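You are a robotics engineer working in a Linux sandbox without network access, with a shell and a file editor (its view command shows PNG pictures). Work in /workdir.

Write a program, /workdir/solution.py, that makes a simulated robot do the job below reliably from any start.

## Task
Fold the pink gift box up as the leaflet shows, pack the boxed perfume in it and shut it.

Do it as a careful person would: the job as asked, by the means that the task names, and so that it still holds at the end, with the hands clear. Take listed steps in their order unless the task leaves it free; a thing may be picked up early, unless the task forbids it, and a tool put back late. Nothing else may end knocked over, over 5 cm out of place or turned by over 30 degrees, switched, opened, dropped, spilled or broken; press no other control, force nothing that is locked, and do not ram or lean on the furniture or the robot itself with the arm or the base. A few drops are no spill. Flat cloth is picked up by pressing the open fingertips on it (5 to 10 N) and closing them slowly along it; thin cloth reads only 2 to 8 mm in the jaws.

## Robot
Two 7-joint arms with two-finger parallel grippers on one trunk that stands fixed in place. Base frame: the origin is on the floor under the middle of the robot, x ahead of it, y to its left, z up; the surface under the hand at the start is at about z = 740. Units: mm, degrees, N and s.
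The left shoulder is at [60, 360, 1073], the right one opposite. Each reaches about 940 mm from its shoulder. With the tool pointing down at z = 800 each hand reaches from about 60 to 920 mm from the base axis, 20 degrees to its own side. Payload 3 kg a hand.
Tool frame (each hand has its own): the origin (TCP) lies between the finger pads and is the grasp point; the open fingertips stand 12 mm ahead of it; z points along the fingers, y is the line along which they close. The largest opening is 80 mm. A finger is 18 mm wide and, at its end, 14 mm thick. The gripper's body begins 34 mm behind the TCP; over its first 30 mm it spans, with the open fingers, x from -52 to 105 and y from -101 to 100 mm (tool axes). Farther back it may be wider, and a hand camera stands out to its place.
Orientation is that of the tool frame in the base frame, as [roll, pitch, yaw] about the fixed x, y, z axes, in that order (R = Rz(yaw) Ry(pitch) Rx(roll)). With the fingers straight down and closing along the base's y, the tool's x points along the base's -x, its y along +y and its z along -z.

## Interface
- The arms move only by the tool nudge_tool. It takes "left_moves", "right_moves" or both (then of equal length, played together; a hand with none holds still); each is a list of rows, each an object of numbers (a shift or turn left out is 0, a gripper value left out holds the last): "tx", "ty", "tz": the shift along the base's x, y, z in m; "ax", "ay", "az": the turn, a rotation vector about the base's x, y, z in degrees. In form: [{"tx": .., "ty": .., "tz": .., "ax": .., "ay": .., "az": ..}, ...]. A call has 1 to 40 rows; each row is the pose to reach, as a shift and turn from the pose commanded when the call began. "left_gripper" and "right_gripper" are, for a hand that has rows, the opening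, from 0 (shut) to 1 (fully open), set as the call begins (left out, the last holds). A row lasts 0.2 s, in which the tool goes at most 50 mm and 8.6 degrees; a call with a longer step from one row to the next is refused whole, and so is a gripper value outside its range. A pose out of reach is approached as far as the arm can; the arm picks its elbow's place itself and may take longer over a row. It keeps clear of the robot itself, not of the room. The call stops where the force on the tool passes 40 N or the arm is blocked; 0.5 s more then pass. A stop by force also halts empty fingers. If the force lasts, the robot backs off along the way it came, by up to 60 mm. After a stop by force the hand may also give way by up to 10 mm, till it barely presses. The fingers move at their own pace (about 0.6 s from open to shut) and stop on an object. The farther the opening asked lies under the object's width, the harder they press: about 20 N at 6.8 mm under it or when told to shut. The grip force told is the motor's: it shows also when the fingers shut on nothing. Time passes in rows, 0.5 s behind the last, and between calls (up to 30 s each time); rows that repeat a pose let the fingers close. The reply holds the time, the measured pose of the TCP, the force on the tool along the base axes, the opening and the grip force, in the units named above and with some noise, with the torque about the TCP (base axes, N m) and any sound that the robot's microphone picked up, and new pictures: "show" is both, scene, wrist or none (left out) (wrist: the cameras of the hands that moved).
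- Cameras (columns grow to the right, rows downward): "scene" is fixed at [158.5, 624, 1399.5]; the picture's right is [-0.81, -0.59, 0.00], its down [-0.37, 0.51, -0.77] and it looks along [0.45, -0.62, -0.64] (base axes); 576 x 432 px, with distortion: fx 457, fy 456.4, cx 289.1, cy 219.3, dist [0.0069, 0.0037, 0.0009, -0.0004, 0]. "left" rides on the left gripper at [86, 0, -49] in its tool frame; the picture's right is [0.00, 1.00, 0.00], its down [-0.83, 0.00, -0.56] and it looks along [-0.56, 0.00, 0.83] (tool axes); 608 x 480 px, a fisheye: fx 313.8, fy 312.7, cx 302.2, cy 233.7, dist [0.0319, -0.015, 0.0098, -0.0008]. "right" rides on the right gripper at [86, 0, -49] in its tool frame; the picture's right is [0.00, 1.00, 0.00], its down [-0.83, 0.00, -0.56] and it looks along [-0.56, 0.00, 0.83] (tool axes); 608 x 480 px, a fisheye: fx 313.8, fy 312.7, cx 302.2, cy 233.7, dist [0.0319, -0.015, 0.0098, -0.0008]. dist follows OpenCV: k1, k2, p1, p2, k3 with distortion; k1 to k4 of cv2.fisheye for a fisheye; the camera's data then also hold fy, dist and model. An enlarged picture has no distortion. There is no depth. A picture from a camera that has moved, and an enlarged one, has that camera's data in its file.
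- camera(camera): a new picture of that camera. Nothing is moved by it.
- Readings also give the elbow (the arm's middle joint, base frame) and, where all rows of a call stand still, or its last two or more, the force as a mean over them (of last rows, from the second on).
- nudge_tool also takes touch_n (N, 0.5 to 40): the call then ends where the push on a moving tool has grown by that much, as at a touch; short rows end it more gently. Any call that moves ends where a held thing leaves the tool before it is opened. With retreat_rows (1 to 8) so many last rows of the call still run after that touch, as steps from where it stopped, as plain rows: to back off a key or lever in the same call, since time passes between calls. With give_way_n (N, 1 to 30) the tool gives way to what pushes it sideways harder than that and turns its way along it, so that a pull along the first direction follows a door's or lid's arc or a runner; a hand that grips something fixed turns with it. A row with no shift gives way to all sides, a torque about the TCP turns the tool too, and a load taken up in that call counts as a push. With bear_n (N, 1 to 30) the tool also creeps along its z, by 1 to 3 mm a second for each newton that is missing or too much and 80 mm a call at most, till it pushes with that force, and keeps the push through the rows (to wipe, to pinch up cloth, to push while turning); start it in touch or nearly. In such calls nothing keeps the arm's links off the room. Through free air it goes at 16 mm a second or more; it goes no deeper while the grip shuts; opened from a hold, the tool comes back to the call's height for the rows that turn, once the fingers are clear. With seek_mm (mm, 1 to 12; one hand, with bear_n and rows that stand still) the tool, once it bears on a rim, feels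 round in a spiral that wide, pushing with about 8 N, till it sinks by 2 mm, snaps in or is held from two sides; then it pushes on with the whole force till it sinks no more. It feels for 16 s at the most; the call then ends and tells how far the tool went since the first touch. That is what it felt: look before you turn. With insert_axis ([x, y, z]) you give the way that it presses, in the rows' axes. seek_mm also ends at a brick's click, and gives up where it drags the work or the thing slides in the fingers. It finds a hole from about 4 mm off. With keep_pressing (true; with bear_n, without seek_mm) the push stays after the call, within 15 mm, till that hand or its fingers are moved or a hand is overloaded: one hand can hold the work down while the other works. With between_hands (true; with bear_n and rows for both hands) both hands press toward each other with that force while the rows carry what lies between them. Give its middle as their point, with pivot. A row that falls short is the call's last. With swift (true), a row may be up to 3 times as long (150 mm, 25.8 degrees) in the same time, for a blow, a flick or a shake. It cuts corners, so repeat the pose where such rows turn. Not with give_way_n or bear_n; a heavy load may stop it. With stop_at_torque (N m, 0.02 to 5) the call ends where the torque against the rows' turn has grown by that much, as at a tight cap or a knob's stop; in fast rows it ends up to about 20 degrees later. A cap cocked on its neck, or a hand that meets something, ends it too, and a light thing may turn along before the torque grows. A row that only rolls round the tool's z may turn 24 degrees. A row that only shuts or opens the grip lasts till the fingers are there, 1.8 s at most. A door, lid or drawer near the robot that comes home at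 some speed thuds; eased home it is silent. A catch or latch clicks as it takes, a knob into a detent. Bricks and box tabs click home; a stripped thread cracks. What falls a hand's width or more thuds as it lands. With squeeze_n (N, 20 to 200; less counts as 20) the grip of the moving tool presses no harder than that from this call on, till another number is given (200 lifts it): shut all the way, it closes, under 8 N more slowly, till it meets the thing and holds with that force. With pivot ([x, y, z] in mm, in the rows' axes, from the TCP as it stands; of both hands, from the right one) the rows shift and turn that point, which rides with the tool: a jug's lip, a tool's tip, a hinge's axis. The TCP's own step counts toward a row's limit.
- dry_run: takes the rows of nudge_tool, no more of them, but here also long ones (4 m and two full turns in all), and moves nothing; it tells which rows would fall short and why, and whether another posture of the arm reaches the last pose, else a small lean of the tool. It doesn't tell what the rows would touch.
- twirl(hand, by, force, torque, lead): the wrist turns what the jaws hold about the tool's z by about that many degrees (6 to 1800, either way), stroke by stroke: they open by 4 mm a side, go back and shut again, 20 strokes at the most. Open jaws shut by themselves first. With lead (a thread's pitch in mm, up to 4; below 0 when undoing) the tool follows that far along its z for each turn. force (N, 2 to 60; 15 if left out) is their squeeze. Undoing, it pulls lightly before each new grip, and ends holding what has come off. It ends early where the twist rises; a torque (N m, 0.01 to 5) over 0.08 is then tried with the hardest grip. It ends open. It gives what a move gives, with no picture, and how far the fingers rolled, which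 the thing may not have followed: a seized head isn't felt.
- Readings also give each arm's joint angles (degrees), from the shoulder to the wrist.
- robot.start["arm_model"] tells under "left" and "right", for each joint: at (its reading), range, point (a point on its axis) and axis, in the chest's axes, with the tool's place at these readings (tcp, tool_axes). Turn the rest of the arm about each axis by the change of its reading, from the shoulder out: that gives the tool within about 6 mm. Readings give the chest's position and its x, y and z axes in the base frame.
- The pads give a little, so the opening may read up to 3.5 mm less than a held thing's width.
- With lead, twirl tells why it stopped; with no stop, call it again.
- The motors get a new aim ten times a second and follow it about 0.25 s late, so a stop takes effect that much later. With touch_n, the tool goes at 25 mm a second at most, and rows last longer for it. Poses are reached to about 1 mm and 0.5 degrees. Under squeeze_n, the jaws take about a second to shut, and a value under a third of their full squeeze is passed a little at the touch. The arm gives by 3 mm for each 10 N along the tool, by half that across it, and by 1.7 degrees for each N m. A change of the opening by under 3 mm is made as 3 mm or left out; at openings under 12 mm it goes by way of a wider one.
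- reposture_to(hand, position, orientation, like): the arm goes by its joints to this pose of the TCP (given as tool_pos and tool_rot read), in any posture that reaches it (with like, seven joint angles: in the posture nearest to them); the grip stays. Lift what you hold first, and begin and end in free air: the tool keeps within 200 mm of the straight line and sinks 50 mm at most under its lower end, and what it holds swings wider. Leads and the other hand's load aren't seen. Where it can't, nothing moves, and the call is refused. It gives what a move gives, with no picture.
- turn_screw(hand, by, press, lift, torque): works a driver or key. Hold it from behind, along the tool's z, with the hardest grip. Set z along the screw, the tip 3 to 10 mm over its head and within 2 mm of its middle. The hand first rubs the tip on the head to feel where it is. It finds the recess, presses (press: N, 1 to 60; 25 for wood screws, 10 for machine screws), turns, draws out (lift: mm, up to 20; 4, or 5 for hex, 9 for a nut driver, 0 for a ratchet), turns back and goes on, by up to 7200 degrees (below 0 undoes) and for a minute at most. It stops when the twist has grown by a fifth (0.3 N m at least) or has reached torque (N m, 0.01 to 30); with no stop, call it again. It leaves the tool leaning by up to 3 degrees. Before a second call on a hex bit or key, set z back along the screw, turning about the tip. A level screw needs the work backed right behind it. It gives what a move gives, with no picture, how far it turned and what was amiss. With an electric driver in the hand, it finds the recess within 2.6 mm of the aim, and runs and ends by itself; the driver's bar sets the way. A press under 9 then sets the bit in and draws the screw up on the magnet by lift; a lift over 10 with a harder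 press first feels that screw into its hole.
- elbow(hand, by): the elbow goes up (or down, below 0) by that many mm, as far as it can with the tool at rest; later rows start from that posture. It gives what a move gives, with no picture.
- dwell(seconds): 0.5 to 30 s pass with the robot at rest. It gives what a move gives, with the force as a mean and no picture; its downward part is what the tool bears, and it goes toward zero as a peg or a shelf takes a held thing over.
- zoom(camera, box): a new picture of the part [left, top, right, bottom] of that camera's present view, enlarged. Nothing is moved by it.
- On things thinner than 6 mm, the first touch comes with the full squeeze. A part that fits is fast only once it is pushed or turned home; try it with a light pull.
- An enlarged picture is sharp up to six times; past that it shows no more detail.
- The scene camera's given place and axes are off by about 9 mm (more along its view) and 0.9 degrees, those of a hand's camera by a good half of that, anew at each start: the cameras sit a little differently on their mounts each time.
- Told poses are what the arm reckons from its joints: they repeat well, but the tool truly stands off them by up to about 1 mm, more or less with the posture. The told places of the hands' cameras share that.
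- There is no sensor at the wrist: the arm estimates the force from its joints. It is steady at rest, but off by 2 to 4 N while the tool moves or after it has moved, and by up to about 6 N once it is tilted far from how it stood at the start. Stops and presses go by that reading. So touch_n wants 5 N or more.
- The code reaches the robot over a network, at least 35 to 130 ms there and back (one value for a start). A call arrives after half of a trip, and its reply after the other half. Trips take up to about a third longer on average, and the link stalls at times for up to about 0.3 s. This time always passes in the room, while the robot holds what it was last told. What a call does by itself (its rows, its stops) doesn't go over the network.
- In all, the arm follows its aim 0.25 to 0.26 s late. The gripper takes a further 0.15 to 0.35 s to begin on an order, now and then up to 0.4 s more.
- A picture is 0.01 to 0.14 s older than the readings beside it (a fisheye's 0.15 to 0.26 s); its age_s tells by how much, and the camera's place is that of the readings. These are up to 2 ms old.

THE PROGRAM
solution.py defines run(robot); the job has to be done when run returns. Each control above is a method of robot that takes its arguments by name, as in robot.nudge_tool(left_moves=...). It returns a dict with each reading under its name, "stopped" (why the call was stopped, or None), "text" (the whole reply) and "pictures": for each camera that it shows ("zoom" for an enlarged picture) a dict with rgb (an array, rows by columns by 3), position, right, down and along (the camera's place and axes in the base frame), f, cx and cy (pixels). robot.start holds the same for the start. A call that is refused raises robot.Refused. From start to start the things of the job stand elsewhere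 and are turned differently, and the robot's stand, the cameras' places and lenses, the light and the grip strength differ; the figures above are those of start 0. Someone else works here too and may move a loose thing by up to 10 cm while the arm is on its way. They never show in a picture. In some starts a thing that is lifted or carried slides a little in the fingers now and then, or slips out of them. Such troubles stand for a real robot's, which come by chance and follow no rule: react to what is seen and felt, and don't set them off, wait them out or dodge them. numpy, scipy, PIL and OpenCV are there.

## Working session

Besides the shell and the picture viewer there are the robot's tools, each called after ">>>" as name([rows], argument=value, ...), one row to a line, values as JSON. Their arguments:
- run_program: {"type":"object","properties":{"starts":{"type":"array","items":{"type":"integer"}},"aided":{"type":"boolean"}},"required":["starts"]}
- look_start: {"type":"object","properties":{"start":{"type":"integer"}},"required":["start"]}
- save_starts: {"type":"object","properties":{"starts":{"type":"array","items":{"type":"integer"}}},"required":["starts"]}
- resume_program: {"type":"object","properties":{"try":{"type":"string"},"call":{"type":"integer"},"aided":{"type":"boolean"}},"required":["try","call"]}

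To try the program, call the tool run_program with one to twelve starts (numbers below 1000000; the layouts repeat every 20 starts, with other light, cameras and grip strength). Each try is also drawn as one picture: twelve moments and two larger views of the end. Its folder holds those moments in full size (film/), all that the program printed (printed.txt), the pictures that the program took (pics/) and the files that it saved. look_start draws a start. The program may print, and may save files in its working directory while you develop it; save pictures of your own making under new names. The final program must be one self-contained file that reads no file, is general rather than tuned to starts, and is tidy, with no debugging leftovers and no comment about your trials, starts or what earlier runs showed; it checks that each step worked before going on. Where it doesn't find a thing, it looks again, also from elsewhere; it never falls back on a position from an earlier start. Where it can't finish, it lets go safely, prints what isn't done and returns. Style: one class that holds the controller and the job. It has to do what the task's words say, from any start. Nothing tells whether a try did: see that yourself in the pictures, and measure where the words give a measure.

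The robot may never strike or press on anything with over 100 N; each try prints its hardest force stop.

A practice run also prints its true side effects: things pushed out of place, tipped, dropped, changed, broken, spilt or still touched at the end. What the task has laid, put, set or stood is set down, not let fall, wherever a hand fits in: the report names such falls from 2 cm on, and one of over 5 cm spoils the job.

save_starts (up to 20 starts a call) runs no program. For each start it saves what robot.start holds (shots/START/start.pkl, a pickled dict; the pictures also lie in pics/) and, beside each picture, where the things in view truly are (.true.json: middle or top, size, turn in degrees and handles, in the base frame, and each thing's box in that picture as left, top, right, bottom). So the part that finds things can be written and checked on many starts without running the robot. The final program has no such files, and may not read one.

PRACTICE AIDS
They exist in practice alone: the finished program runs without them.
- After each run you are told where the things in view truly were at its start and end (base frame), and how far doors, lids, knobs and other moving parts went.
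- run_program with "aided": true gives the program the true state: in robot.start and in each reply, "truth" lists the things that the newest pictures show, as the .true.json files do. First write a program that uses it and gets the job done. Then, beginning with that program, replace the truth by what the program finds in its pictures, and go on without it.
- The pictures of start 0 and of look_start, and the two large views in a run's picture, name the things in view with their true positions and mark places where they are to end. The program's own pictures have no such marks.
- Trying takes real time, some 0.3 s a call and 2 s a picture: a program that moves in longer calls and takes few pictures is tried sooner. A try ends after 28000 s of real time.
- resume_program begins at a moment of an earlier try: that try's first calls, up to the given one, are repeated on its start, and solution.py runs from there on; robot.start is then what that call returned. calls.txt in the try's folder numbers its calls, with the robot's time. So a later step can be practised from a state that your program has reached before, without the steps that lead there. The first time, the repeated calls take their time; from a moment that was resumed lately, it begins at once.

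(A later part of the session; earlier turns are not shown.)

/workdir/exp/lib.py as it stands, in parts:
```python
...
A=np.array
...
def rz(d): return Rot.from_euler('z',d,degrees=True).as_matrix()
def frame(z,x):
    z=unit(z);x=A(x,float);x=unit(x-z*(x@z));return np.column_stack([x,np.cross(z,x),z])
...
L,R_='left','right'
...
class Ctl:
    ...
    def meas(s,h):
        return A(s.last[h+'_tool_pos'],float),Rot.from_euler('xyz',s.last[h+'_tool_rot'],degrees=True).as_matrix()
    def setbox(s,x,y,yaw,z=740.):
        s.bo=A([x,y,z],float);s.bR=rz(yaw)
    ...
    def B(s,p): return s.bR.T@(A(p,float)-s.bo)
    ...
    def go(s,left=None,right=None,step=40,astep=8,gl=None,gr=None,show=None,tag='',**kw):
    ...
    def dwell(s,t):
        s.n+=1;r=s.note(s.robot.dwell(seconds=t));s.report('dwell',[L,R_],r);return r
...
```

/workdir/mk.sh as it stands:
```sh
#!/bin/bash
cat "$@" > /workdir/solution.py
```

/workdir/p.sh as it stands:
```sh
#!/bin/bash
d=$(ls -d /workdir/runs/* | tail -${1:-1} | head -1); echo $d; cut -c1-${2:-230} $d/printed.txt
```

>>> run_program(starts=[0], aided=true)

```text
start 0: the program ran to its end; ended at 166 s after 39 calls; force stops 0; side effects: gift box is still touched; picture: runs/007_start0/film.png
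truly, at the start (base frame, mm): pink gift box middle [532.0, 153.0, 741.0], turned -80.0 degrees; boxed perfume middle [581.0, -165.0, 756.0], turned 160.0 degrees; pink gift box inside top [536.0, 154.0, 743.0], turned -80.0 degrees; pink gift box left wall top middle [505.0, 301.0, 741.0], turned to 0.0 degrees (shut 90.0, open 0.0); pink gift box left outer wall middle [511.0, 269.0, 741.0], turned to -0.0 degrees (shut 90.0, open 0.0); pink gift box left front ear middle [432.0, 245.0, 741.0], turned to -0.0 degrees (shut 90.0, open 0.0); pink gift box left inner wall middle [499.0, 332.0, 741.0], turned to 0.0 degrees (shut 90.0, open 0.0); pink gift box left back ear middle [593.0, 275.0, 741.0], turned to 0.0 degrees (shut 90.0, open 0.0); pink gift box front wall middle [451.0, 138.0, 741.0], turned to 0.0 degrees (shut 90.0, open 0.0); pink gift box back wall middle [614.0, 168.0, 741.0], turned to -0.0 degrees (shut 90.0, open 0.0); pink gift box left lid wing middle [677.0, 280.0, 741.0], turned to 0.0 degrees (shut 90.0, open 0.0); pink gift box lid middle [694.0, 183.0, 741.0], turned to -0.0 degrees (shut 90.0, open 0.0); pink gift box right front ear middle [472.0, 32.0, 741.0], turned to -0.0 degrees (shut 90.0, open 0.0); pink gift box right outer wall middle [553.0, 38.0, 741.0], turned to -0.0 degrees (shut 90.0, open 0.0); pink gift box right back ear middle [632.0, 61.0, 741.0], turned to 0.0 degrees (shut 90.0, open 0.0); pink gift box right wall top middle [559.0, 6.0, 741.0], turned to 0.0 degrees (shut 90.0, open 0.0)
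truly, at the end (base frame, mm): pink gift box middle [545.0, 160.0, 741.0], turned -87.0 degrees; pink gift box inside top [549.0, 160.0, 743.0], turned -87.0 degrees; pink gift box right outer wall middle [552.0, 42.0, 742.0], turned to 0.6 degrees (shut 90.0, open 0.0); pink gift box right back ear middle [633.0, 56.0, 742.0], turned to 0.7 degrees (shut 90.0, open 0.0); pink gift box right wall top middle [554.0, 10.0, 742.0], turned to 0.0 degrees (shut 90.0, open 0.0); pink gift box back wall middle [628.0, 165.0, 741.0], turned to 0.0 degrees (shut 90.0, open 0.0); pink gift box right front ear middle [471.0, 47.0, 747.0], turned to 0.2 degrees (shut 90.0, open 0.0); pink gift box right inner wall middle [556.0, -22.0, 743.0], turned to 0.0 degrees (shut 90.0, open 0.0); pink gift box front wall middle [463.0, 155.0, 747.0], turned to 11.5 degrees (shut 90.0, open 0.0); pink gift box left front ear middle [458.0, 263.0, 747.0], turned to -0.0 degrees (shut 90.0, open 0.0); pink gift box right lid wing middle [716.0, 72.0, 742.0], turned to 0.7 degrees (shut 90.0, open 0.0); pink gift box lid middle [709.0, 169.0, 742.0], turned to 0.0 degrees (shut 90.0, open 0.0); pink gift box left outer wall middle [538.0, 277.0, 742.0], turned to 0.0 degrees (shut 90.0, open 0.0); pink gift box left back ear middle [620.0, 273.0, 742.0], turned to 0.2 degrees (shut 90.0, open 0.0); pink gift box left wall top middle [536.0, 309.0, 742.0], turned to -0.0 degrees (shut 90.0, open 0.0); pink gift box left lid wing middle [704.0, 268.0, 742.0], turned to 0.0 degrees (shut 90.0, open 0.0)
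truly, parts that move: pink gift box left wall top turns from 90 (shut) to 0 (open) degrees: 0 at the start, 0 to 0 on the way, -0 at the end; pink gift box left outer wall turns from 90 (shut) to 0 (open) degrees: -0 at the start, -0 to 0.2 on the way, 0 at the end; pink gift box left front ear turns from 90 (shut) to 0 (open) degrees: -0 at the start, -0 to -0 on the way, -0 at the end; pink gift box left inner wall turns from 90 (shut) to 0 (open) degrees: 0 at the start, -0.1 to 0 on the way, -0.1 at the end; pink gift box left back ear turns from 90 (shut) to 0 (open) degrees: 0 at the start, 0 to 0.2 on the way, 0.2 at the end; pink gift box front wall turns from 90 (shut) to 0 (open) degrees: 0 at the start, 0 to 32.5 on the way, 11.5 at the end; pink gift box back wall turns from 90 (shut) to 0 (open) degrees: -0 at the start, -0 to 0.1 on the way, 0 at the end; pink gift box left lid wing turns from 90 (shut) to 0 (open) degrees: 0 at the start, 0 to 0 on the way, 0 at the end
] o=0.0 R p=[71.8 25.  16.9] e=[0.1 3.1 0.3] F=[ 2.5  4.5 14.6] o=0.0 | F=8 rbe=1 ro=1 rw=1 | [542, 158, 741] -84 0
[22] off t=72 L p=[ -63.7 -138.9   86.2] e=[ 1.3  0.1 -0.8] F=[-0.5  1.8 -0.9] o=0.0 | F=8 rbe=1 ro=1 rw=1 | [542, 158, 741] -84 0
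[23] dwell t=76 L p=[ -63.4 -139.    86.6] e=[ 1.6  0.  -0.4] F=[ 0.1  2.1 -0.4] o=0.0 R p=[71.8 24.8 16.9] e=[0.  2.9 0.3] F=[ 2.6  4.1 14.8] o=0.0 | F=8 rbe=1 ro=1 rw=1 | [542, 158, 741] -84 0
===== 150
[25] touch edge t=82 L p=[ -63.8 -113.6   12.9] e=[1.2 0.4 0.2] F=[1.2 0.1 0.1] o=0.0 | F=8 rbe=1 ro=1 rw=1 | [542, 158, 741] -84 0
[26] lift t=86 L p=[-66.3 -98.   38.3] e=[-1.3 -3.2 -1.2] F=[-4.4 -7.7 -1.3] o=0.0 | F=32 rbe=1 ro=1 rw=1 | [544, 159, 742] -85 0
[27] fold t=91 L p=[-64.2 -24.7  37.5] e=[ 0.8  0.  -0.2] F=[-0.1  0.3  1. ] o=0.0 | F=11 rbe=1 ro=1 rw=1 | [544, 159, 741] -85 0
[28] dwell t=93 L p=[-64.3 -24.9  37.6] e=[ 0.7 -0.2 -0.1] F=[-0.   0.4  1.1] o=0.0 R p=[71.2 24.5 16.9] e=[-0.5  2.6  0.3] F=[ 2.6  3.5 14.7] o=0.0 | F=11 rbe=1 ro=1 rw=1 | [544, 159, 741] -85 0
[29] off t=101 L p=[ -63.9 -138.8   86.9] e=[ 1.1  0.2 -0.1] F=[-0.1  1.2  0.3] o=0.0 | F=11 rbe=1 ro=1 rw=1 | [544, 159, 741] -85 0
[30] dwell t=105 L p=[ -63.9 -138.8   86.8] e=[ 1.1  0.2 -0.2] F=[-0.1  1.1  0.3] o=0.0 R p=[71.2 24.4 16.9] e=[-0.6  2.5  0.3] F=[ 2.4  3.3 14.8] o=0.0 | F=11 rbe=1 ro=1 rw=1 | [544, 159, 741] -85 0
===== 165
[32] touch edge t=111 L p=[ -64.  -114.1   12.6] e=[ 1.  -0.1 -0.1] F=[2.1 0.3 0.4] o=0.0 | F=11 rbe=1 ro=1 rw=1 | [544, 159, 741] -85 0
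[33] lift t=115 L p=[-66.5 -97.7  39. ] e=[-1.5 -2.5 -0.9] F=[-2.7 -5.8 -0.4] o=0.0 | F=26 rbe=1 ro=1 rw=1 | [546, 160, 741] -87 0
[34] fold t=121 L p=[-64.6 -19.3  25.4] e=[ 0.4  0.4 -0.2] F=[1.1 1.4 0.9] o=0.0 | F=12 rbe=1 ro=1 rw=1 | [546, 160, 741] -87 0
[35] dwell t=122 L p=[-64.4 -19.3  25.6] e=[ 0.6  0.4 -0. ] F=[1.1 1.5 0.8] o=0.0 R p=[71.  24.2 16.9] e=[-0.8  2.4  0.3] F=[ 1.8  3.7 14.9] o=0.0 | F=12 rbe=1 ro=1 rw=1 | [546, 160, 741] -87 0
[37] off t=132 L p=[ -64.2 -139.    86.7] e=[ 0.8 -0.  -0.3] F=[0.6 1.5 0. ] o=0.0 | F=12 rbe=1 ro=1 rw=1 | [546, 160, 741] -87 0
[38] dwell t=135 L p=[ -64.  -139.1   86.7] e=[ 1.  -0.1 -0.3] F=[0.6 1.5 0. ] o=0.0 R p=[70.9 24.1 16.9] e=[-0.8  2.3  0.3] F=[ 2.   3.3 15. ] o=0.0 | F=12 rbe=1 ro=1 rw=1 | [546, 160, 741] -87 0
[39] dwell t=166 L p=[ -64.  -139.1   86.7] e=[ 1.  -0.1 -0.3] F=[ 0.6  1.5 -0.2] o=0.0 R p=[70.8 23.8 16.9] e=[-1.   2.   0.3] F=[ 1.6  2.9 15.1] o=0.0 | F=12 rbe=1 ro=1 rw=1 | [545, 160, 741] -87 0
```

```bash
cd /workdir; ./p.sh
```

```text
/workdir/runs/007_start0
[1]  t=4 L p=[ -62.4 -129.8  131.9] e=[-0.6  0.2  0. ] F=[-0.9  0.4  1.2] o=0.0 R p=[73.  20.3 21.6] e=[-0.5  0.3  0.1] F=[0.5 0.1 0.5] o=0.0 |  | [532, 153, 741] -80 0
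[2] touch t=6 R p=[73.2 19.8 17.3] e=[0. 0. 0.] F=[-0.9  0.9  0. ] o=0.0 STOP stopped in row 8 (right hand): touch |  | [532, 153, 741] -80 0
[3] hold t=9 R p=[71.7 21.8 16.6] e=[0. 0. 0.] F=[ 3.4 -3.5 14. ] o=0.0 |  | [534, 155, 741] -80 0
===== 45
[5] touch edge t=14 L p=[ -65.6 -123.    12.8] e=[0. 0. 0.] F=[1.  0.1 0.2] o=0.0 STOP stopped in row 16 (left hand): touch |  | [535, 156, 741] -80 0
[6] lift t=18 L p=[ -65.2 -100.9   45.8] e=[-0.2  0.6 -0.4] F=[ 0.6 -0.8  1.3] o=0.0 | rbe=1 ro=1 rw=1 | [537, 157, 741] -81 0
[7] dwell t=20 L p=[ -65.1 -101.1   45.8] e=[-0.1  0.5 -0.4] F=[ 0.5 -0.8  1.2] o=0.0 R p=[70.8 23.4 16.7] e=[-0.9  1.6  0.1] F=[ 2.3  0.1 15. ] o=0.0 | rbe=1 ro=1 rw=1 | [537, 157, 741] -81 0
[8] off t=24 L p=[ -64.8 -138.9   87.3] e=[0.2 0.1 0.3] F=[ 0.3  0.6 -0.7] o=0.0 | rbe=1 ro=1 rw=1 | [537, 157, 741] -81 0
[9] dwell t=28 L p=[ -64.9 -139.    87.2] e=[ 0.1 -0.   0.2] F=[ 0.3  0.4 -1.2] o=0.0 R p=[70.7 23.4 16.7] e=[-1.   1.6  0.1] F=[ 2.1  0.  14.9] o=0.0 | rbe=1 ro=1 rw=1 | [537, 157, 741] -81 0
===== 90
[11] touch edge t=31 L p=[ -64.4 -126.8   12.4] e=[0. 0. 0.] F=[ 0.3  1.5 -0.2] o=0.0 STOP stopped in row 11 (left hand): touch | rbe=1 ro=1 rw=1 | [537, 157, 741] -81 0
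[12] lift t=36 L p=[ -65.2 -104.2   49.2] e=[-0.2  0.   0.3] F=[1.3 0.6 1. ] o=0.0 | rbe=1 ro=1 rw=1 | [537, 157, 741] -81 0
[13] fold t=38 L p=[-65.5 -67.8  62.8] e=[-0.5  0.2  0.1] F=[1.8 0.8 0.4] o=0.0 | rbe=1 ro=1 rw=1 | [537, 157, 741] -81 0
[14] dwell t=40 L p=[-65.3 -67.8  63. ] e=[-0.3  0.2  0.3] F=[1.8 0.8 0.5] o=0.0 R p=[70.6 23.4 16.7] e=[-1.1  1.5  0.1] F=[ 2.2  0.5 15. ] o=0.0 | rbe=1 ro=1 rw=1 | [537, 157, 741] -81 0
[15] off t=46 L p=[ -65.6 -138.7   87.4] e=[-0.6  0.3  0.4] F=[0.2 0.5 0.4] o=0.0 | rbe=1 ro=1 rw=1 | [537, 157, 741] -81 0
[16] dwell t=49 L p=[ -65.7 -138.7   87.1] e=[-0.7  0.3  0.1] F=[0.1 0.4 0.4] o=0.0 R p=[70.6 23.4 16.7] e=[-1.1  1.5  0.1] F=[ 2.1  0.5 15. ] o=0.0 | rbe=1 ro=1 rw=1 | [537, 157, 741] -81 0
===== 120
[18] touch edge t=55 L p=[ -66.2 -118.    13. ] e=[0. 0. 0.] F=[0.4 0.9 1.3] o=0.0 STOP stopped in row 21 (left hand): touch | rbe=1 ro=1 rw=1 | [537, 157, 741] -81 0
[19] lift t=60 L p=[ -67.  -101.4   40.8] e=[-2.  -3.4 -1.9] F=[-6.4 -8.  -0.1] o=0.0 | F=28 rbe=1 ro=1 rw=1 | [544, 158, 742] -84 0
[20] fold t=64 L p=[-63.9 -42.5  55.2] e=[ 1.1  0.5 -0.8] F=[0.2 0.8 1.5] o=0.0 | F=8 rbe=1 ro=1 rw=1 | [542, 158, 741] -84 0
[21] dwell t=65 L p=[-64.  -42.6  55.3] e=[ 1.   0.4 -0.7] F=[0.1 0.8 1.7] o=0.0 R p=[71.8 25.  16.9] e=[0.1 3.1 0.3] F=[ 2.5  4.5 14.6] o=0.0 | F=8 rbe=1 ro=1 rw=1 | [542, 158, 741] -84 0
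[22] off t=72 L p=[ -63.7 -138.9   86.2] e=[ 1.3  0.1 -0.8] F=[-0.5  1.8 -0.9] o=0.0 | F=8 rbe=1 ro=1 rw=1 | [542, 158, 741] -84 0
[23] dwell t=76 L p=[ -63.4 -139.    86.6] e=[ 1.6  0.  -0.4] F=[ 0.1  2.1 -0.4] o=0.0 R p=[71.8 24.8 16.9] e=[0.  2.9 0.3] F=[ 2.6  4.1 14.8] o=0.0 | F=8 rbe=1 ro=1 rw=1 | [542, 158, 741] -84 0
===== 150
[25] touch edge t=82 L p=[ -63.8 -113.6   12.9] e=[1.2 0.4 0.2] F=[1.2 0.1 0.1] o=0.0 | F=8 rbe=1 ro=1 rw=1 | [542, 158, 741] -84 0
[26] lift t=86 L p=[-66.3 -98.   38.3] e=[-1.3 -3.2 -1.2] F=[-4.4 -7.7 -1.3] o=0.0 | F=32 rbe=1 ro=1 rw=1 | [544, 159, 742] -85 0
[27] fold t=91 L p=[-64.2 -24.7  37.5] e=[ 0.8  0.  -0.2] F=[-0.1  0.3  1. ] o=0.0 | F=11 rbe=1 ro=1 rw=1 | [544, 159, 741] -85 0
[28] dwell t=93 L p=[-64.3 -24.9  37.6] e=[ 0.7 -0.2 -0.1] F=[-0.   0.4  1.1] o=0.0 R p=[71.2 24.5 16.9] e=[-0.5  2.6  0.3] F=[ 2.6  3.5 14.7] o=0.0 | F=11 rbe=1 ro=1 rw=1 | [544, 159, 741] -85 0
[29] off t=101 L p=[ -63.9 -138.8   86.9] e=[ 1.1  0.2 -0.1] F=[-0.1  1.2  0.3] o=0.0 | F=11 rbe=1 ro=1 rw=1 | [544, 159, 741] -85 0
[30] dwell t=105 L p=[ -63.9 -138.8   86.8] e=[ 1.1  0.2 -0.2] F=[-0.1  1.1  0.3] o=0.0 R p=[71.2 24.4 16.9] e=[-0.6  2.5  0.3] F=[ 2.4  3.3 14.8] o=0.0 | F=11 rbe=1 ro=1 rw=1 | [544, 159, 741] -85 0
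===== 165
[32] touch edge t=111 L p=[ -64.  -114.1   12.6] e=[ 1.  -0.1 -0.1] F=[2.1 0.3 0.4] o=0.0 | F=11 rbe=1 ro=1 rw=1 | [544, 159, 741] -85 0
[33] lift t=115 L p=[-66.5 -97.7  39. ] e=[-1.5 -2.5 -0.9] F=[-2.7 -5.8 -0.4] o=0.0 | F=26 rbe=1 ro=1 rw=1 | [546, 160, 741] -87 0
[34] fold t=121 L p=[-64.6 -19.3  25.4] e=[ 0.4  0.4 -0.2] F=[1.1 1.4 0.9] o=0.0 | F=12 rbe=1 ro=1 rw=1 | [546, 160, 741] -87 0
[35] dwell t=122 L p=[-64.4 -19.3  25.6] e=[ 0.6  0.4 -0. ] F=[1.1 1.5 0.8] o=0.0 R p=[71.  24.2 16.9] e=[-0.8  2.4  0.3] F=[ 1.8  3.7 14.9] o=0.0 | F=12 rbe=1 ro=1 rw=1 | [546, 160, 741] -87 0
[37] off t=132 L p=[ -64.2 -139.    86.7] e=[ 0.8 -0.  -0.3] F=[0.6 1.5 0. ] o=0.0 | F=12 rbe=1 ro=1 rw=1 | [546, 160, 741] -87 0
[38] dwell t=135 L p=[ -64.  -139.1   86.7] e=[ 1.  -0.1 -0.3] F=[0.6 1.5 0. ] o=0.0 R p=[70.9 24.1 16.9] e=[-0.8  2.3  0.3] F=[ 2.   3.3 15. ] o=0.0 | F=12 rbe=1 ro=1 rw=1 | [546, 160, 741] -87 0
[39] dwell t=166 L p=[ -64.  -139.1   86.7] e=[ 1.  -0.1 -0.3] F=[ 0.6  1.5 -0.2] o=0.0 R p=[70.8 23.8 16.9] e=[-1.   2.   0.3] F=[ 1.6  2.9 15.1] o=0.0 | F=12 rbe=1 ro=1 rw=1 | [545, 160, 741] -87 0
```

```bash
cd /workdir; cat >> exp/lib.py <<'E'
def truebox(c):
    M={'pink gift box':('centre',(0,0)),'front wall':('pivot',(0.15,-54)),'back wall':('pivot',(-0.1,54)),'left outer wall':('pivot',(-88.3,-0.3)),'right outer wall':('pivot',(88.25,0.05)),'inside':('top',(-0.1,3.9))}
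    a=[];b=[]
    for n,(k,p) in M.items():
        if n in c.now: a.append(p);b.append(c.now[n][k][:2])
    for n,p,par in (('left wall top',(-146.2,-0.5),['left outer wall']),('right wall top',(146.3,0.2),['right outer wall']),('lid',(-0.3,111.9),['back wall'])):
        if n in c.now and all(q in c.now for q in par):
            t=np.radians(c.now[par[0]]['now']);p0=A(M[par[0]][1]);a.append(p0+(A(p)-p0)*np.cos(t));b.append(c.now[n]['pivot'][:2])
    a=A(a);b=A(b);a0=a-a.mean(0);b0=b-b.mean(0)
    y=np.degrees(np.arctan2((a0[:,0]*b0[:,1]-a0[:,1]*b0[:,0]).sum(),(a0*b0).sum()))
    o=b.mean(0)-rz(y)[:2,:2]@a.mean(0);c.setbox(o[0],o[1],y);return A([o[0],o[1],y])
E
cat > exp/e5.py <<'E'
def run(robot):
    c=Ctl(robot);c.setbox(532.22,153.25,-79.64)
    W=c.W
    def at(p,R,loc): return W(A(p,float)-R@A(loc,float),R)
    Rr=frame([-0.7,0,-1],[-1,0,0]);Rl=frame([0.15,0,-1],[-1,0,0])
    c.go(left=[at([-60,-130,120],Rl,[0,0,12])],right=[at([62,5,200],Rr,[-9,0,12]),at([62,5,10],Rr,[-9,0,12])],gl=0,gr=60,show='both')
    r=c.go(right=at([62,5,-5],Rr,[-9,0,12]),step=1,touch_n=5,tag='touch')
    r=c.go(right=[(c.cmd[R_][0]-A([0,0,5]),c.cmd[R_][1])],step=1,tag='hold')
    Rl=frame([0,0,-1],[-1,0,0]);loc=[0,14*np.sign(Rl[1,1]),12];X=-55
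    def arc(a,r): t=np.radians(a);return at([X,-54-r*np.cos(t),0.7+r*np.sin(t)],Rl,loc)
    for top in (45,70,90,120,150,165):
        print('=====',top,truebox(c))
        a0=c.T['front wall']['now']
        if a0<12:
            c.go(left=[at([X,-122,75],Rl,loc),at([X,-122,0.7],Rl,loc)],tag=None)
            c.go(left=at([X,-100,0.7],Rl,loc),step=1,touch_n=6,tag='touch edge')
            p=c.B(c.meas(L)[0])+Rl@A(loc);r=-54-p[1]-1.5
            c.go(left=[arc(a,r-a/8) for a in range(0,31,5)],step=3,tag='lift')
            c.go(left=[arc(45,48)],step=3,tag='lift')
        else: c.go(left=[at([X,-125,10],Rl,loc),arc(45,45)],step=5,tag='under')
        if top>45: c.go(left=[arc(a,45) for a in range(45,top+1,5)],step=5,tag='fold')
        c.dwell(1)
        c.go(left=[arc(a,45) for a in range(top,44,-5)]+[at([X,-125,25],Rl,loc)],step=5,tag='off')
        c.dwell(3)
    c.dwell(30)
E
./mk.sh exp/lib.py exp/e5.py
```

```text
(no output)
```

>>> run_program(starts=[0], aided=true)

```text
start 0: the program ran to its end; ended at 182 s after 51 calls; force stops 0; side effects: gift box is still touched; gift box front is still touched; picture: runs/008_start0/film.png
truly, at the start (base frame, mm): pink gift box middle [532.0, 153.0, 741.0], turned -80.0 degrees; boxed perfume middle [581.0, -165.0, 756.0], turned 160.0 degrees; pink gift box inside top [536.0, 154.0, 743.0], turned -80.0 degrees; pink gift box left wall top middle [505.0, 301.0, 741.0], turned to 0.0 degrees (shut 90.0, open 0.0); pink gift box left outer wall middle [511.0, 269.0, 741.0], turned to -0.0 degrees (shut 90.0, open 0.0); pink gift box left front ear middle [432.0, 245.0, 741.0], turned to -0.0 degrees (shut 90.0, open 0.0); pink gift box left inner wall middle [499.0, 332.0, 741.0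], turned to 0.0 degrees (shut 90.0, open 0.0); pink gift box left back ear middle [593.0, 275.0, 741.0], turned to 0.0 degrees (shut 90.0, open 0.0); pink gift box front wall middle [451.0, 138.0, 741.0], turned to 0.0 degrees (shut 90.0, open 0.0); pink gift box back wall middle [614.0, 168.0, 741.0], turned to -0.0 degrees (shut 90.0, open 0.0); pink gift box left lid wing middle [677.0, 280.0, 741.0], turned to 0.0 degrees (shut 90.0, open 0.0); pink gift box lid middle [694.0, 183.0, 741.0], turned to -0.0 degrees (shut 90.0, open 0.0); pink gift box right front ear middle [472.0, 32.0, 741.0], turned to -0.0 degrees (shut 90.0, open 0.0); pink gift box right outer wall middle [553.0, 38.0, 741.0], turned to -0.0 degrees (shut 90.0, open 0.0); pink gift box right back ear middle [632.0, 61.0, 741.0], turned to 0.0 degrees (shut 90.0, open 0.0); pink gift box right wall top middle [559.0, 6.0, 741.0], turned to 0.0 degrees (shut 90.0, open 0.0)
truly, at the end (base frame, mm): pink gift box middle [593.0, 135.0, 741.0], turned -99.0 degrees; boxed perfume middle [581.0, -165.0, 756.0], turned 160.0 degrees; pink gift box inside top [597.0, 134.0, 743.0], turned -99.0 degrees; pink gift box front wall middle [511.0, 147.0, 741.0], turned to -0.0 degrees (shut 90.0, open 0.0); pink gift box right front ear middle [495.0, 40.0, 742.0], turned to 0.5 degrees (shut 90.0, open 0.0); pink gift box right outer wall middle [575.0, 18.0, 742.0], turned to 0.5 degrees (shut 90.0, open 0.0); pink gift box left front ear middle [529.0, 254.0, 742.0], turned to 0.2 degrees (shut 90.0, open 0.0); pink gift box right wall top middle [570.0, -14.0, 742.0], turned to 0.0 degrees (shut 90.0, open 0.0); pink gift box back wall middle [675.0, 122.0, 741.0], turned to -0.0 degrees (shut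 90.0, open 0.0); pink gift box right back ear middle [657.0, 15.0, 742.0], turned to 1.3 degrees (shut 90.0, open 0.0); pink gift box right inner wall middle [565.0, -45.0, 742.0], turned to -0.0 degrees (shut 90.0, open 0.0); pink gift box left outer wall middle [611.0, 251.0, 741.0], turned to -0.0 degrees (shut 90.0, open 0.0); pink gift box left wall top middle [616.0, 283.0, 742.0], turned to 0.0 degrees (shut 90.0, open 0.0); pink gift box left back ear middle [690.0, 229.0, 742.0], turned to 0.2 degrees (shut 90.0, open 0.0); pink gift box lid middle [755.0, 109.0, 742.0], turned to 0.1 degrees (shut 90.0, open 0.0); pink gift box right lid wing middle [741.0, 12.0, 742.0], turned to 1.3 degrees (shut 90.0, open 0.0)
truly, parts that move: pink gift box left wall top turns from 90 (shut) to 0 (open) degrees: 0 at the start, 0 to 0 on the way, 0 at the end; pink gift box left outer wall turns from 90 (shut) to 0 (open) degrees: -0 at the start, -0 to 0.2 on the way, -0 at the end; pink gift box left front ear turns from 90 (shut) to 0 (open) degrees: -0 at the start, -0 to 0.2 on the way, 0.2 at the end; pink gift box left inner wall turns from 90 (shut) to 0 (open) degrees: 0 at the start, 0 to 0.1 on the way, 0 at the end; pink gift box left back ear turns from 90 (shut) to 0 (open) degrees: 0 at the start, 0 to 0.2 on the way, 0.2 at the end; pink gift box front wall turns from 90 (shut) to 0 (open) degrees: 0 at the start, 0 to 0.9 on the way, -0 at the end; pink gift box back wall turns from 90 (shut) to 0 (open) degrees: -0 at the start, -0 to -0 on the way, -0 at the end; pink gift box left lid wing turns from 90 (shut) to 0 (open) degrees: 0 at the start, 0 to 0 on the way, 0 at the end
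rfe=1 rbe=1 ro=1 rw=1 | [575, 150, 741] -88 0
[34] dwell t=95 L p=[ -54.5 -139.1   36.9] e=[ 0.5 -0.1 -0.1] F=[-0.   1.3  0.7] o=0.0 R p=[ 59.2 -22.4  18. ] e=[-0.2  1.6  4.9] F=[-0.  -0.3  3.4] o=59.9 | rfe=1 rbe=1 ro=1 rw=1 | [575, 150, 741] -88 0
===== 150 [575.2 150.1 -87.8]
[36] touch edge t=101 L p=[ -54.1 -114.5   12.4] e=[ 0.9 -0.5 -0.3] F=[-1.6 -3.   1.7] o=0.0 | rfe=1 rbe=1 rw=1 | [583, 145, 741] -92 0
[37] lift t=104 L p=[ -54.4 -104.2   33.1] e=[ 0.6 -0.5 -0.2] F=[-0.4  0.7  1.1] o=0.0 | rbe=1 rw=1 | [584, 143, 741] -92 0
[38] lift t=106 L p=[ -54.  -102.3   46.4] e=[ 1.  -0.4 -0.2] F=[1.3 0.1 0.3] o=0.0 | rbe=1 rw=1 | [584, 143, 741] -92 0
[39] fold t=111 L p=[-54.4 -28.7  35.4] e=[0.6 0.3 0.2] F=[ 2.3 -0.9  0.9] o=0.0 | rbe=1 rw=1 | [584, 143, 741] -92 0
[40] dwell t=112 L p=[-54.4 -28.7  35.3] e=[0.6 0.3 0.1] F=[ 2.3 -0.8  0.7] o=0.0 R p=[ 55.6 -27.3  18. ] e=[-0.2  1.6  4.9] F=[-0.3  0.1  2.9] o=59.9 | rbe=1 rw=1 | [584, 143, 741] -92 0
[41] off t=119 L p=[ -54.5 -139.    36.5] e=[ 0.5 -0.  -0.5] F=[0.6 1.  0.5] o=0.0 | rbe=1 rw=1 | [584, 143, 741] -92 0
[42] dwell t=122 L p=[ -54.7 -138.9   36.5] e=[ 0.3  0.1 -0.5] F=[0.6 1.1 0.4] o=0.0 R p=[ 55.5 -27.2  18. ] e=[-0.3  1.7  4.9] F=[-0.2  0.2  2.9] o=59.9 | rbe=1 rw=1 | [584, 143, 741] -92 0
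===== 165 [584.1 143.4 -92.5]
[44] touch edge t=129 L p=[ -54.5 -113.8   12.3] e=[ 0.5  0.2 -0.4] F=[-1.1 -1.1  0.9] o=0.0 | rbe=1 rw=1 | [591, 136, 741] -97 0
[45] lift t=132 L p=[ -54.4 -102.3   33. ] e=[0.6 0.8 0. ] F=[-0.4  0.5  0.1] o=0.0 | rbe=1 rw=1 | [593, 135, 742] -99 0
[46] lift t=133 L p=[ -53.8 -101.4   46.6] e=[ 1.2  0.6 -0. ] F=[ 0.3  0.8 -0.1] o=0.0 | rbe=1 rw=1 | [593, 135, 742] -99 0
[47] fold t=139 L p=[-54.1 -24.6  23.9] e=[ 0.9 -0.1 -0.4] F=[0.3 0.6 0.4] o=0.0 | rbe=1 rw=1 | [593, 135, 742] -99 0
[48] dwell t=140 L p=[-54.2 -24.7  23.9] e=[ 0.8 -0.2 -0.4] F=[0.2 0.5 0.4] o=0.0 R p=[ 51.2 -31.6  18. ] e=[-0.6  1.8  4.9] F=[-0.8  0.7  3.9] o=59.9 | rbe=1 rw=1 | [593, 135, 742] -99 0
[49] off t=148 L p=[ -54.1 -139.3   36.7] e=[ 0.9 -0.3 -0.3] F=[ 0.7  1.6 -0.5] o=0.0 | rbe=1 rw=1 | [593, 135, 742] -99 0
[50] dwell t=151 L p=[ -54.  -139.1   36.9] e=[ 1.  -0.1 -0.1] F=[ 0.9  1.6 -0.5] o=0.0 R p=[ 51.2 -31.6  18. ] e=[-0.6  1.8  4.9] F=[-0.7  0.8  3.8] o=59.9 | rbe=1 rw=1 | [593, 135, 741] -99 0
[51] dwell t=182 L p=[ -54.  -139.1   36.9] e=[ 1.  -0.1 -0.1] F=[ 1.   1.7 -0.5] o=0.0 R p=[ 51.2 -31.6  18. ] e=[-0.6  1.8  4.9] F=[-0.6  0.8  3.9] o=59.9 | rbe=1 rw=1 | [593, 135, 741] -99 0
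```

```bash
cd /workdir; ./p.sh | sed 's/ R p=.*o=60.. / /'
```

```text
/workdir/runs/008_start0
[1]  t=4 L p=[ -62.  -130.2  132.4] e=[-0.2 -0.2  0.5] F=[-1.   0.8  0.8] o=0.0 R p=[61.7  5.  25.5] e=[ 0.2 -0.   0.5] F=[-0.3  0.2 -1.2] o=59.9 |  | [532, 153, 741] -80 0
[2] touch t=6 R p=[62.   5.2 18.1] e=[0. 0. 0.] F=[-1.6  1.   0.8] o=59.9 STOP stopped in row 9 (right hand): touch |  | [532, 153, 741] -80 0
[3] hold t=8 R p=[61.5  5.2 17.9] e=[-0.5 -0.   4.8] F=[ 0.2 -2.6 11.1] o=59.9 |  | [532, 154, 741] -80 0
===== 45 [532.2 153.6 -79.7]
[5] touch edge t=13 L p=[ -55.8 -121.5   13.1] e=[0. 0. 0.] F=[1.  0.2 1.2] o=0.0 STOP stopped in row 18 (left hand): touch |  | [536, 153, 741] -81 0
[6] lift t=16 L p=[ -54.3 -110.    36.6] e=[ 0.7 -0.3 -0.2] F=[ 1.2 -0.  -0.4] o=0.0 |  | [537, 153, 742] -81 0
[7] lift t=18 L p=[ -54.3 -102.3   46.4] e=[ 0.7 -0.4 -0.2] F=[ 0.6 -0.3  0.4] o=0.0 |  | [537, 153, 742] -81 0
[8] dwell t=19 L p=[ -54.4 -102.4   46.3] e=[ 0.6 -0.5 -0.3] F=[ 0.5 -0.4  0.4] o=0.0 R p=[62.1  6.9 17.9] e=[-0.2  1.7  4.8] F=[-1.3  0.3 -0.2] o=59.9 |  | [537, 153, 742] -81 0
[9] off t=22 L p=[ -54.5 -139.3   37.3] e=[ 0.5 -0.3  0.3] F=[ 0.7 -0.6  0.5] o=0.0 |  | [537, 153, 741] -81 0
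[10] dwell t=25 L p=[ -54.5 -139.2   37.3] e=[ 0.5 -0.2  0.3] F=[ 0.5 -0.5  0.4] o=0.0 R p=[62.1  6.9 17.9] e=[-0.2  1.7  4.8] F=[-1.2  0.3 -0.1] o=59.9 |  | [537, 153, 742] -81 0
===== 70 [537.  153.4 -81.1]
[12] touch edge t=32 L p=[ -54.5 -114.4   12.4] e=[ 0.5 -0.4 -0.3] F=[ 0.2 -0.2 -0.2] o=0.0 |  | [548, 155, 742] -81 0
[13] lift t=35 L p=[ -53.9 -103.8   33. ] e=[ 1.1 -0.2 -0.3] F=[1.2 0.  0.9] o=0.0 | F=1 | [550, 155, 741] -81 0
[14] lift t=36 L p=[ -54.4 -102.2   46.9] e=[ 0.6 -0.3  0.3] F=[ 1.1 -0.3  0.8] o=0.0 | F=1 | [550, 155, 741] -81 0
[15] fold t=38 L p=[-54.5 -83.7  54.8] e=[ 0.5 -0.3 -0.2] F=[0.9 0.7 0.4] o=0.0 | F=1 | [550, 155, 741] -81 0
[16] dwell t=40 L p=[-54.5 -83.7  54.7] e=[ 0.5 -0.3 -0.3] F=[1.  0.6 0.5] o=0.0 R p=[61.1  3.9 18.1] e=[-0.2  2.   5. ] F=[ 0.   0.1 -2.1] o=59.9 | F=1 | [550, 155, 741] -81 0
[17] off t=43 L p=[ -54.5 -139.1   36.8] e=[ 0.5 -0.1 -0.2] F=[ 0.2  0.2 -0.5] o=0.0 | F=1 | [550, 155, 741] -81 0
[18] dwell t=47 L p=[ -54.6 -139.    36.8] e=[ 0.4 -0.  -0.2] F=[ 0.2  0.3 -0.5] o=0.0 R p=[61.1  3.9 18.1] e=[-0.2  2.   5. ] F=[ 0.2  0.1 -2. ] o=59.9 | F=1 | [550, 155, 741] -81 0
===== 90 [549.8 155.2 -81.5]
[20] touch edge t=53 L p=[ -54.2 -114.3   12.5] e=[ 0.8 -0.3 -0.2] F=[0.6 0.2 1.2] o=0.0 |  | [561, 156, 742] -82 0
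[21] lift t=56 L p=[ -54.8 -103.4   32.9] e=[ 0.2  0.2 -0.3] F=[1.9 0.9 0.4] o=0.0 | rfe=1 rbe=1 ro=1 rw=1 | [565, 155, 742] -83 0
[22] lift t=58 L p=[ -54.8 -102.4   46.3] e=[ 0.2 -0.4 -0.3] F=[0.6 0.8 0.4] o=0.0 | rfe=1 rbe=1 ro=1 rw=1 | [565, 155, 741] -83 0
[23] fold t=60 L p=[-54.4 -68.6  57.2] e=[ 0.6 -0.6 -0.5] F=[ 1.3 -0.4  0. ] o=0.0 | rfe=1 rbe=1 ro=1 rw=1 | [565, 155, 741] -83 0
[24] dwell t=62 L p=[-54.4 -68.5  57.2] e=[ 0.6 -0.5 -0.5] F=[ 1.3 -0.4  0.1] o=0.0 R p=[60.9 -8.5 18.1] e=[-0.2  2.   5. ] F=[-1.6 -0.6 -0.1] o=59.9 | rfe=1 rbe=1 ro=1 rw=1 | [565, 155, 741] -83 0
[25] off t=66 L p=[ -54.  -138.9   37.4] e=[1.  0.1 0.4] F=[ 0.4 -1.4  1.3] o=0.0 | rfe=1 rbe=1 ro=1 rw=1 | [565, 155, 741] -83 0
[26] dwell t=70 L p=[ -54.1 -138.9   37.3] e=[0.9 0.1 0.3] F=[ 0.4 -1.3  1.3] o=0.0 R p=[60.9 -8.5 18.1] e=[-0.2  2.   5. ] F=[-1.5 -0.6 -0.1] o=59.9 | rfe=1 rbe=1 ro=1 rw=1 | [565, 155, 741] -83 0
===== 120 [565.5 155.  -83.3]
[28] touch edge t=76 L p=[ -54.7 -115.    12.5] e=[ 0.3 -1.  -0.2] F=[-0.8 -2.1  1. ] o=0.0 | rfe=1 rbe=1 ro=1 rw=1 | [573, 151, 741] -87 0
[29] lift t=79 L p=[ -54.3 -104.    33.3] e=[ 0.7  0.2 -0.3] F=[-0.1  0.4 -0.6] o=0.0 | rfe=1 rbe=1 ro=1 rw=1 | [575, 150, 741] -88 0
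[30] lift t=80 L p=[ -54.2 -102.    46.7] e=[ 0.8 -0.1  0.1] F=[ 0.8  1.1 -0.1] o=0.0 | rfe=1 rbe=1 ro=1 rw=1 | [575, 150, 741] -88 0
[31] fold t=84 L p=[-55.  -45.6  51.3] e=[-0.  -0.1 -0.4] F=[ 1.   0.5 -0.5] o=0.0 | rfe=1 rbe=1 ro=1 rw=1 | [575, 150, 741] -88 0
[32] dwell t=86 L p=[-54.8 -45.7  51.5] e=[ 0.2 -0.2 -0.2] F=[ 0.9  0.4 -0.5] o=0.0 R p=[ 59.2 -22.4  18. ] e=[-0.2  1.6  4.9] F=[-0.1 -0.3  3.4] o=59.9 | rfe=1 rbe=1 ro=1 rw=1 | [575, 150, 741] -88 0
[33] off t=91 L p=[ -54.5 -138.8   36.8] e=[ 0.5  0.2 -0.2] F=[-0.1  1.3  0.6] o=0.0 | rfe=1 rbe=1 ro=1 rw=1 | [575, 150, 741] -88 0
[34] dwell t=95 L p=[ -54.5 -139.1   36.9] e=[ 0.5 -0.1 -0.1] F=[-0.   1.3  0.7] o=0.0 R p=[ 59.2 -22.4  18. ] e=[-0.2  1.6  4.9] F=[-0.  -0.3  3.4] o=59.9 | rfe=1 rbe=1 ro=1 rw=1 | [575, 150, 741] -88 0
===== 150 [575.2 150.1 -87.8]
[36] touch edge t=101 L p=[ -54.1 -114.5   12.4] e=[ 0.9 -0.5 -0.3] F=[-1.6 -3.   1.7] o=0.0 | rfe=1 rbe=1 rw=1 | [583, 145, 741] -92 0
[37] lift t=104 L p=[ -54.4 -104.2   33.1] e=[ 0.6 -0.5 -0.2] F=[-0.4  0.7  1.1] o=0.0 | rbe=1 rw=1 | [584, 143, 741] -92 0
[38] lift t=106 L p=[ -54.  -102.3   46.4] e=[ 1.  -0.4 -0.2] F=[1.3 0.1 0.3] o=0.0 | rbe=1 rw=1 | [584, 143, 741] -92 0
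[39] fold t=111 L p=[-54.4 -28.7  35.4] e=[0.6 0.3 0.2] F=[ 2.3 -0.9  0.9] o=0.0 | rbe=1 rw=1 | [584, 143, 741] -92 0
[40] dwell t=112 L p=[-54.4 -28.7  35.3] e=[0.6 0.3 0.1] F=[ 2.3 -0.8  0.7] o=0.0 R p=[ 55.6 -27.3  18. ] e=[-0.2  1.6  4.9] F=[-0.3  0.1  2.9] o=59.9 | rbe=1 rw=1 | [584, 143, 741] -92 0
[41] off t=119 L p=[ -54.5 -139.    36.5] e=[ 0.5 -0.  -0.5] F=[0.6 1.  0.5] o=0.0 | rbe=1 rw=1 | [584, 143, 741] -92 0
[42] dwell t=122 L p=[ -54.7 -138.9   36.5] e=[ 0.3  0.1 -0.5] F=[0.6 1.1 0.4] o=0.0 R p=[ 55.5 -27.2  18. ] e=[-0.3  1.7  4.9] F=[-0.2  0.2  2.9] o=59.9 | rbe=1 rw=1 | [584, 143, 741] -92 0
===== 165 [584.1 143.4 -92.5]
[44] touch edge t=129 L p=[ -54.5 -113.8   12.3] e=[ 0.5  0.2 -0.4] F=[-1.1 -1.1  0.9] o=0.0 | rbe=1 rw=1 | [591, 136, 741] -97 0
[45] lift t=132 L p=[ -54.4 -102.3   33. ] e=[0.6 0.8 0. ] F=[-0.4  0.5  0.1] o=0.0 | rbe=1 rw=1 | [593, 135, 742] -99 0
[46] lift t=133 L p=[ -53.8 -101.4   46.6] e=[ 1.2  0.6 -0. ] F=[ 0.3  0.8 -0.1] o=0.0 | rbe=1 rw=1 | [593, 135, 742] -99 0
[47] fold t=139 L p=[-54.1 -24.6  23.9] e=[ 0.9 -0.1 -0.4] F=[0.3 0.6 0.4] o=0.0 | rbe=1 rw=1 | [593, 135, 742] -99 0
[48] dwell t=140 L p=[-54.2 -24.7  23.9] e=[ 0.8 -0.2 -0.4] F=[0.2 0.5 0.4] o=0.0 R p=[ 51.2 -31.6  18. ] e=[-0.6  1.8  4.9] F=[-0.8  0.7  3.9] o=59.9 | rbe=1 rw=1 | [593, 135, 742] -99 0
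[49] off t=148 L p=[ -54.1 -139.3   36.7] e=[ 0.9 -0.3 -0.3] F=[ 0.7  1.6 -0.5] o=0.0 | rbe=1 rw=1 | [593, 135, 742] -99 0
[50] dwell t=151 L p=[ -54.  -139.1   36.9] e=[ 1.  -0.1 -0.1] F=[ 0.9  1.6 -0.5] o=0.0 R p=[ 51.2 -31.6  18. ] e=[-0.6  1.8  4.9] F=[-0.7  0.8  3.8] o=59.9 | rbe=1 rw=1 | [593, 135, 741] -99 0
[51] dwell t=182 L p=[ -54.  -139.1   36.9] e=[ 1.  -0.1 -0.1] F=[ 1.   1.7 -0.5] o=0.0 R p=[ 51.2 -31.6  18. ] e=[-0.6  1.8  4.9] F=[-0.6  0.8  3.9] o=59.9 | rbe=1 rw=1 | [593, 135, 741] -99 0
```

```bash
cd /workdir; cat > exp/e6.py <<'E'
def run(robot):
    c=Ctl(robot);o=truebox(c);var='A' if o[0]>520 else 'B';print(var,o)
    W=c.W
    def at(p,R,loc): return W(A(p,float)-R@A(loc,float),R)
    Rr=frame([-0.7,0,-1],[-1,0,0]);Rl=frame([0.15,0,-1],[-1,0,0])
    c.go(left=[at([-60,-130,120],Rl,[0,0,12])],right=[at([62,5,200],Rr,[-9,0,12]),at([62,5,7],Rr,[-9,0,12])],gl=0,gr=60,show='both')
    if var=='A':
        r=c.go(right=[c.cmd[R_]]*8,bear_n=20,insert_axis=[0,0,-1],keep_pressing=True,tag='hold')
        def go(**k): return c.go(**k)
    else:
        r=c.go(right=at([62,5,-5],Rr,[-9,0,12]),step=1,tag='hold')
        def go(**k): return c.go(right=c.cmd[R_],**k)
    Rl=frame([0,0,-1],[-1,0,0]);loc=[0,14*np.sign(Rl[1,1]),12];X=-55
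    def arc(a,r): t=np.radians(a);return at([X,-54-r*np.cos(t),0.7+r*np.sin(t)],Rl,loc)
    for top in (45,70,90,120,150,165):
        print('=====',top,truebox(c))
        a0=c.T['front wall']['now']
        if a0<12:
            if top>45: break
            go(left=[at([X,-117,75],Rl,loc),at([X,-117,0.7],Rl,loc)],tag=None)
            go(left=at([X,-110.5,0.7],Rl,loc),step=2,tag='edge')
            go(left=[arc(a,56.5-a/10) for a in range(0,31,5)],step=6,tag='lift')
            go(left=[arc(45,48)],step=6,tag='lift')
        else: go(left=[arc(45,45)],step=15,tag=None)
        if top>45: go(left=[arc(a,45) for a in np.linspace(45,top,top//15)],step=15,tag='fold')
        go(left=[arc(a,45) for a in np.linspace(top,45,top//15)]+[at([X,-125,15],Rl,loc)],step=15,tag='off')
    c.dwell(10)
E
./mk.sh exp/lib.py exp/e6.py
```

```text
(no output)
```

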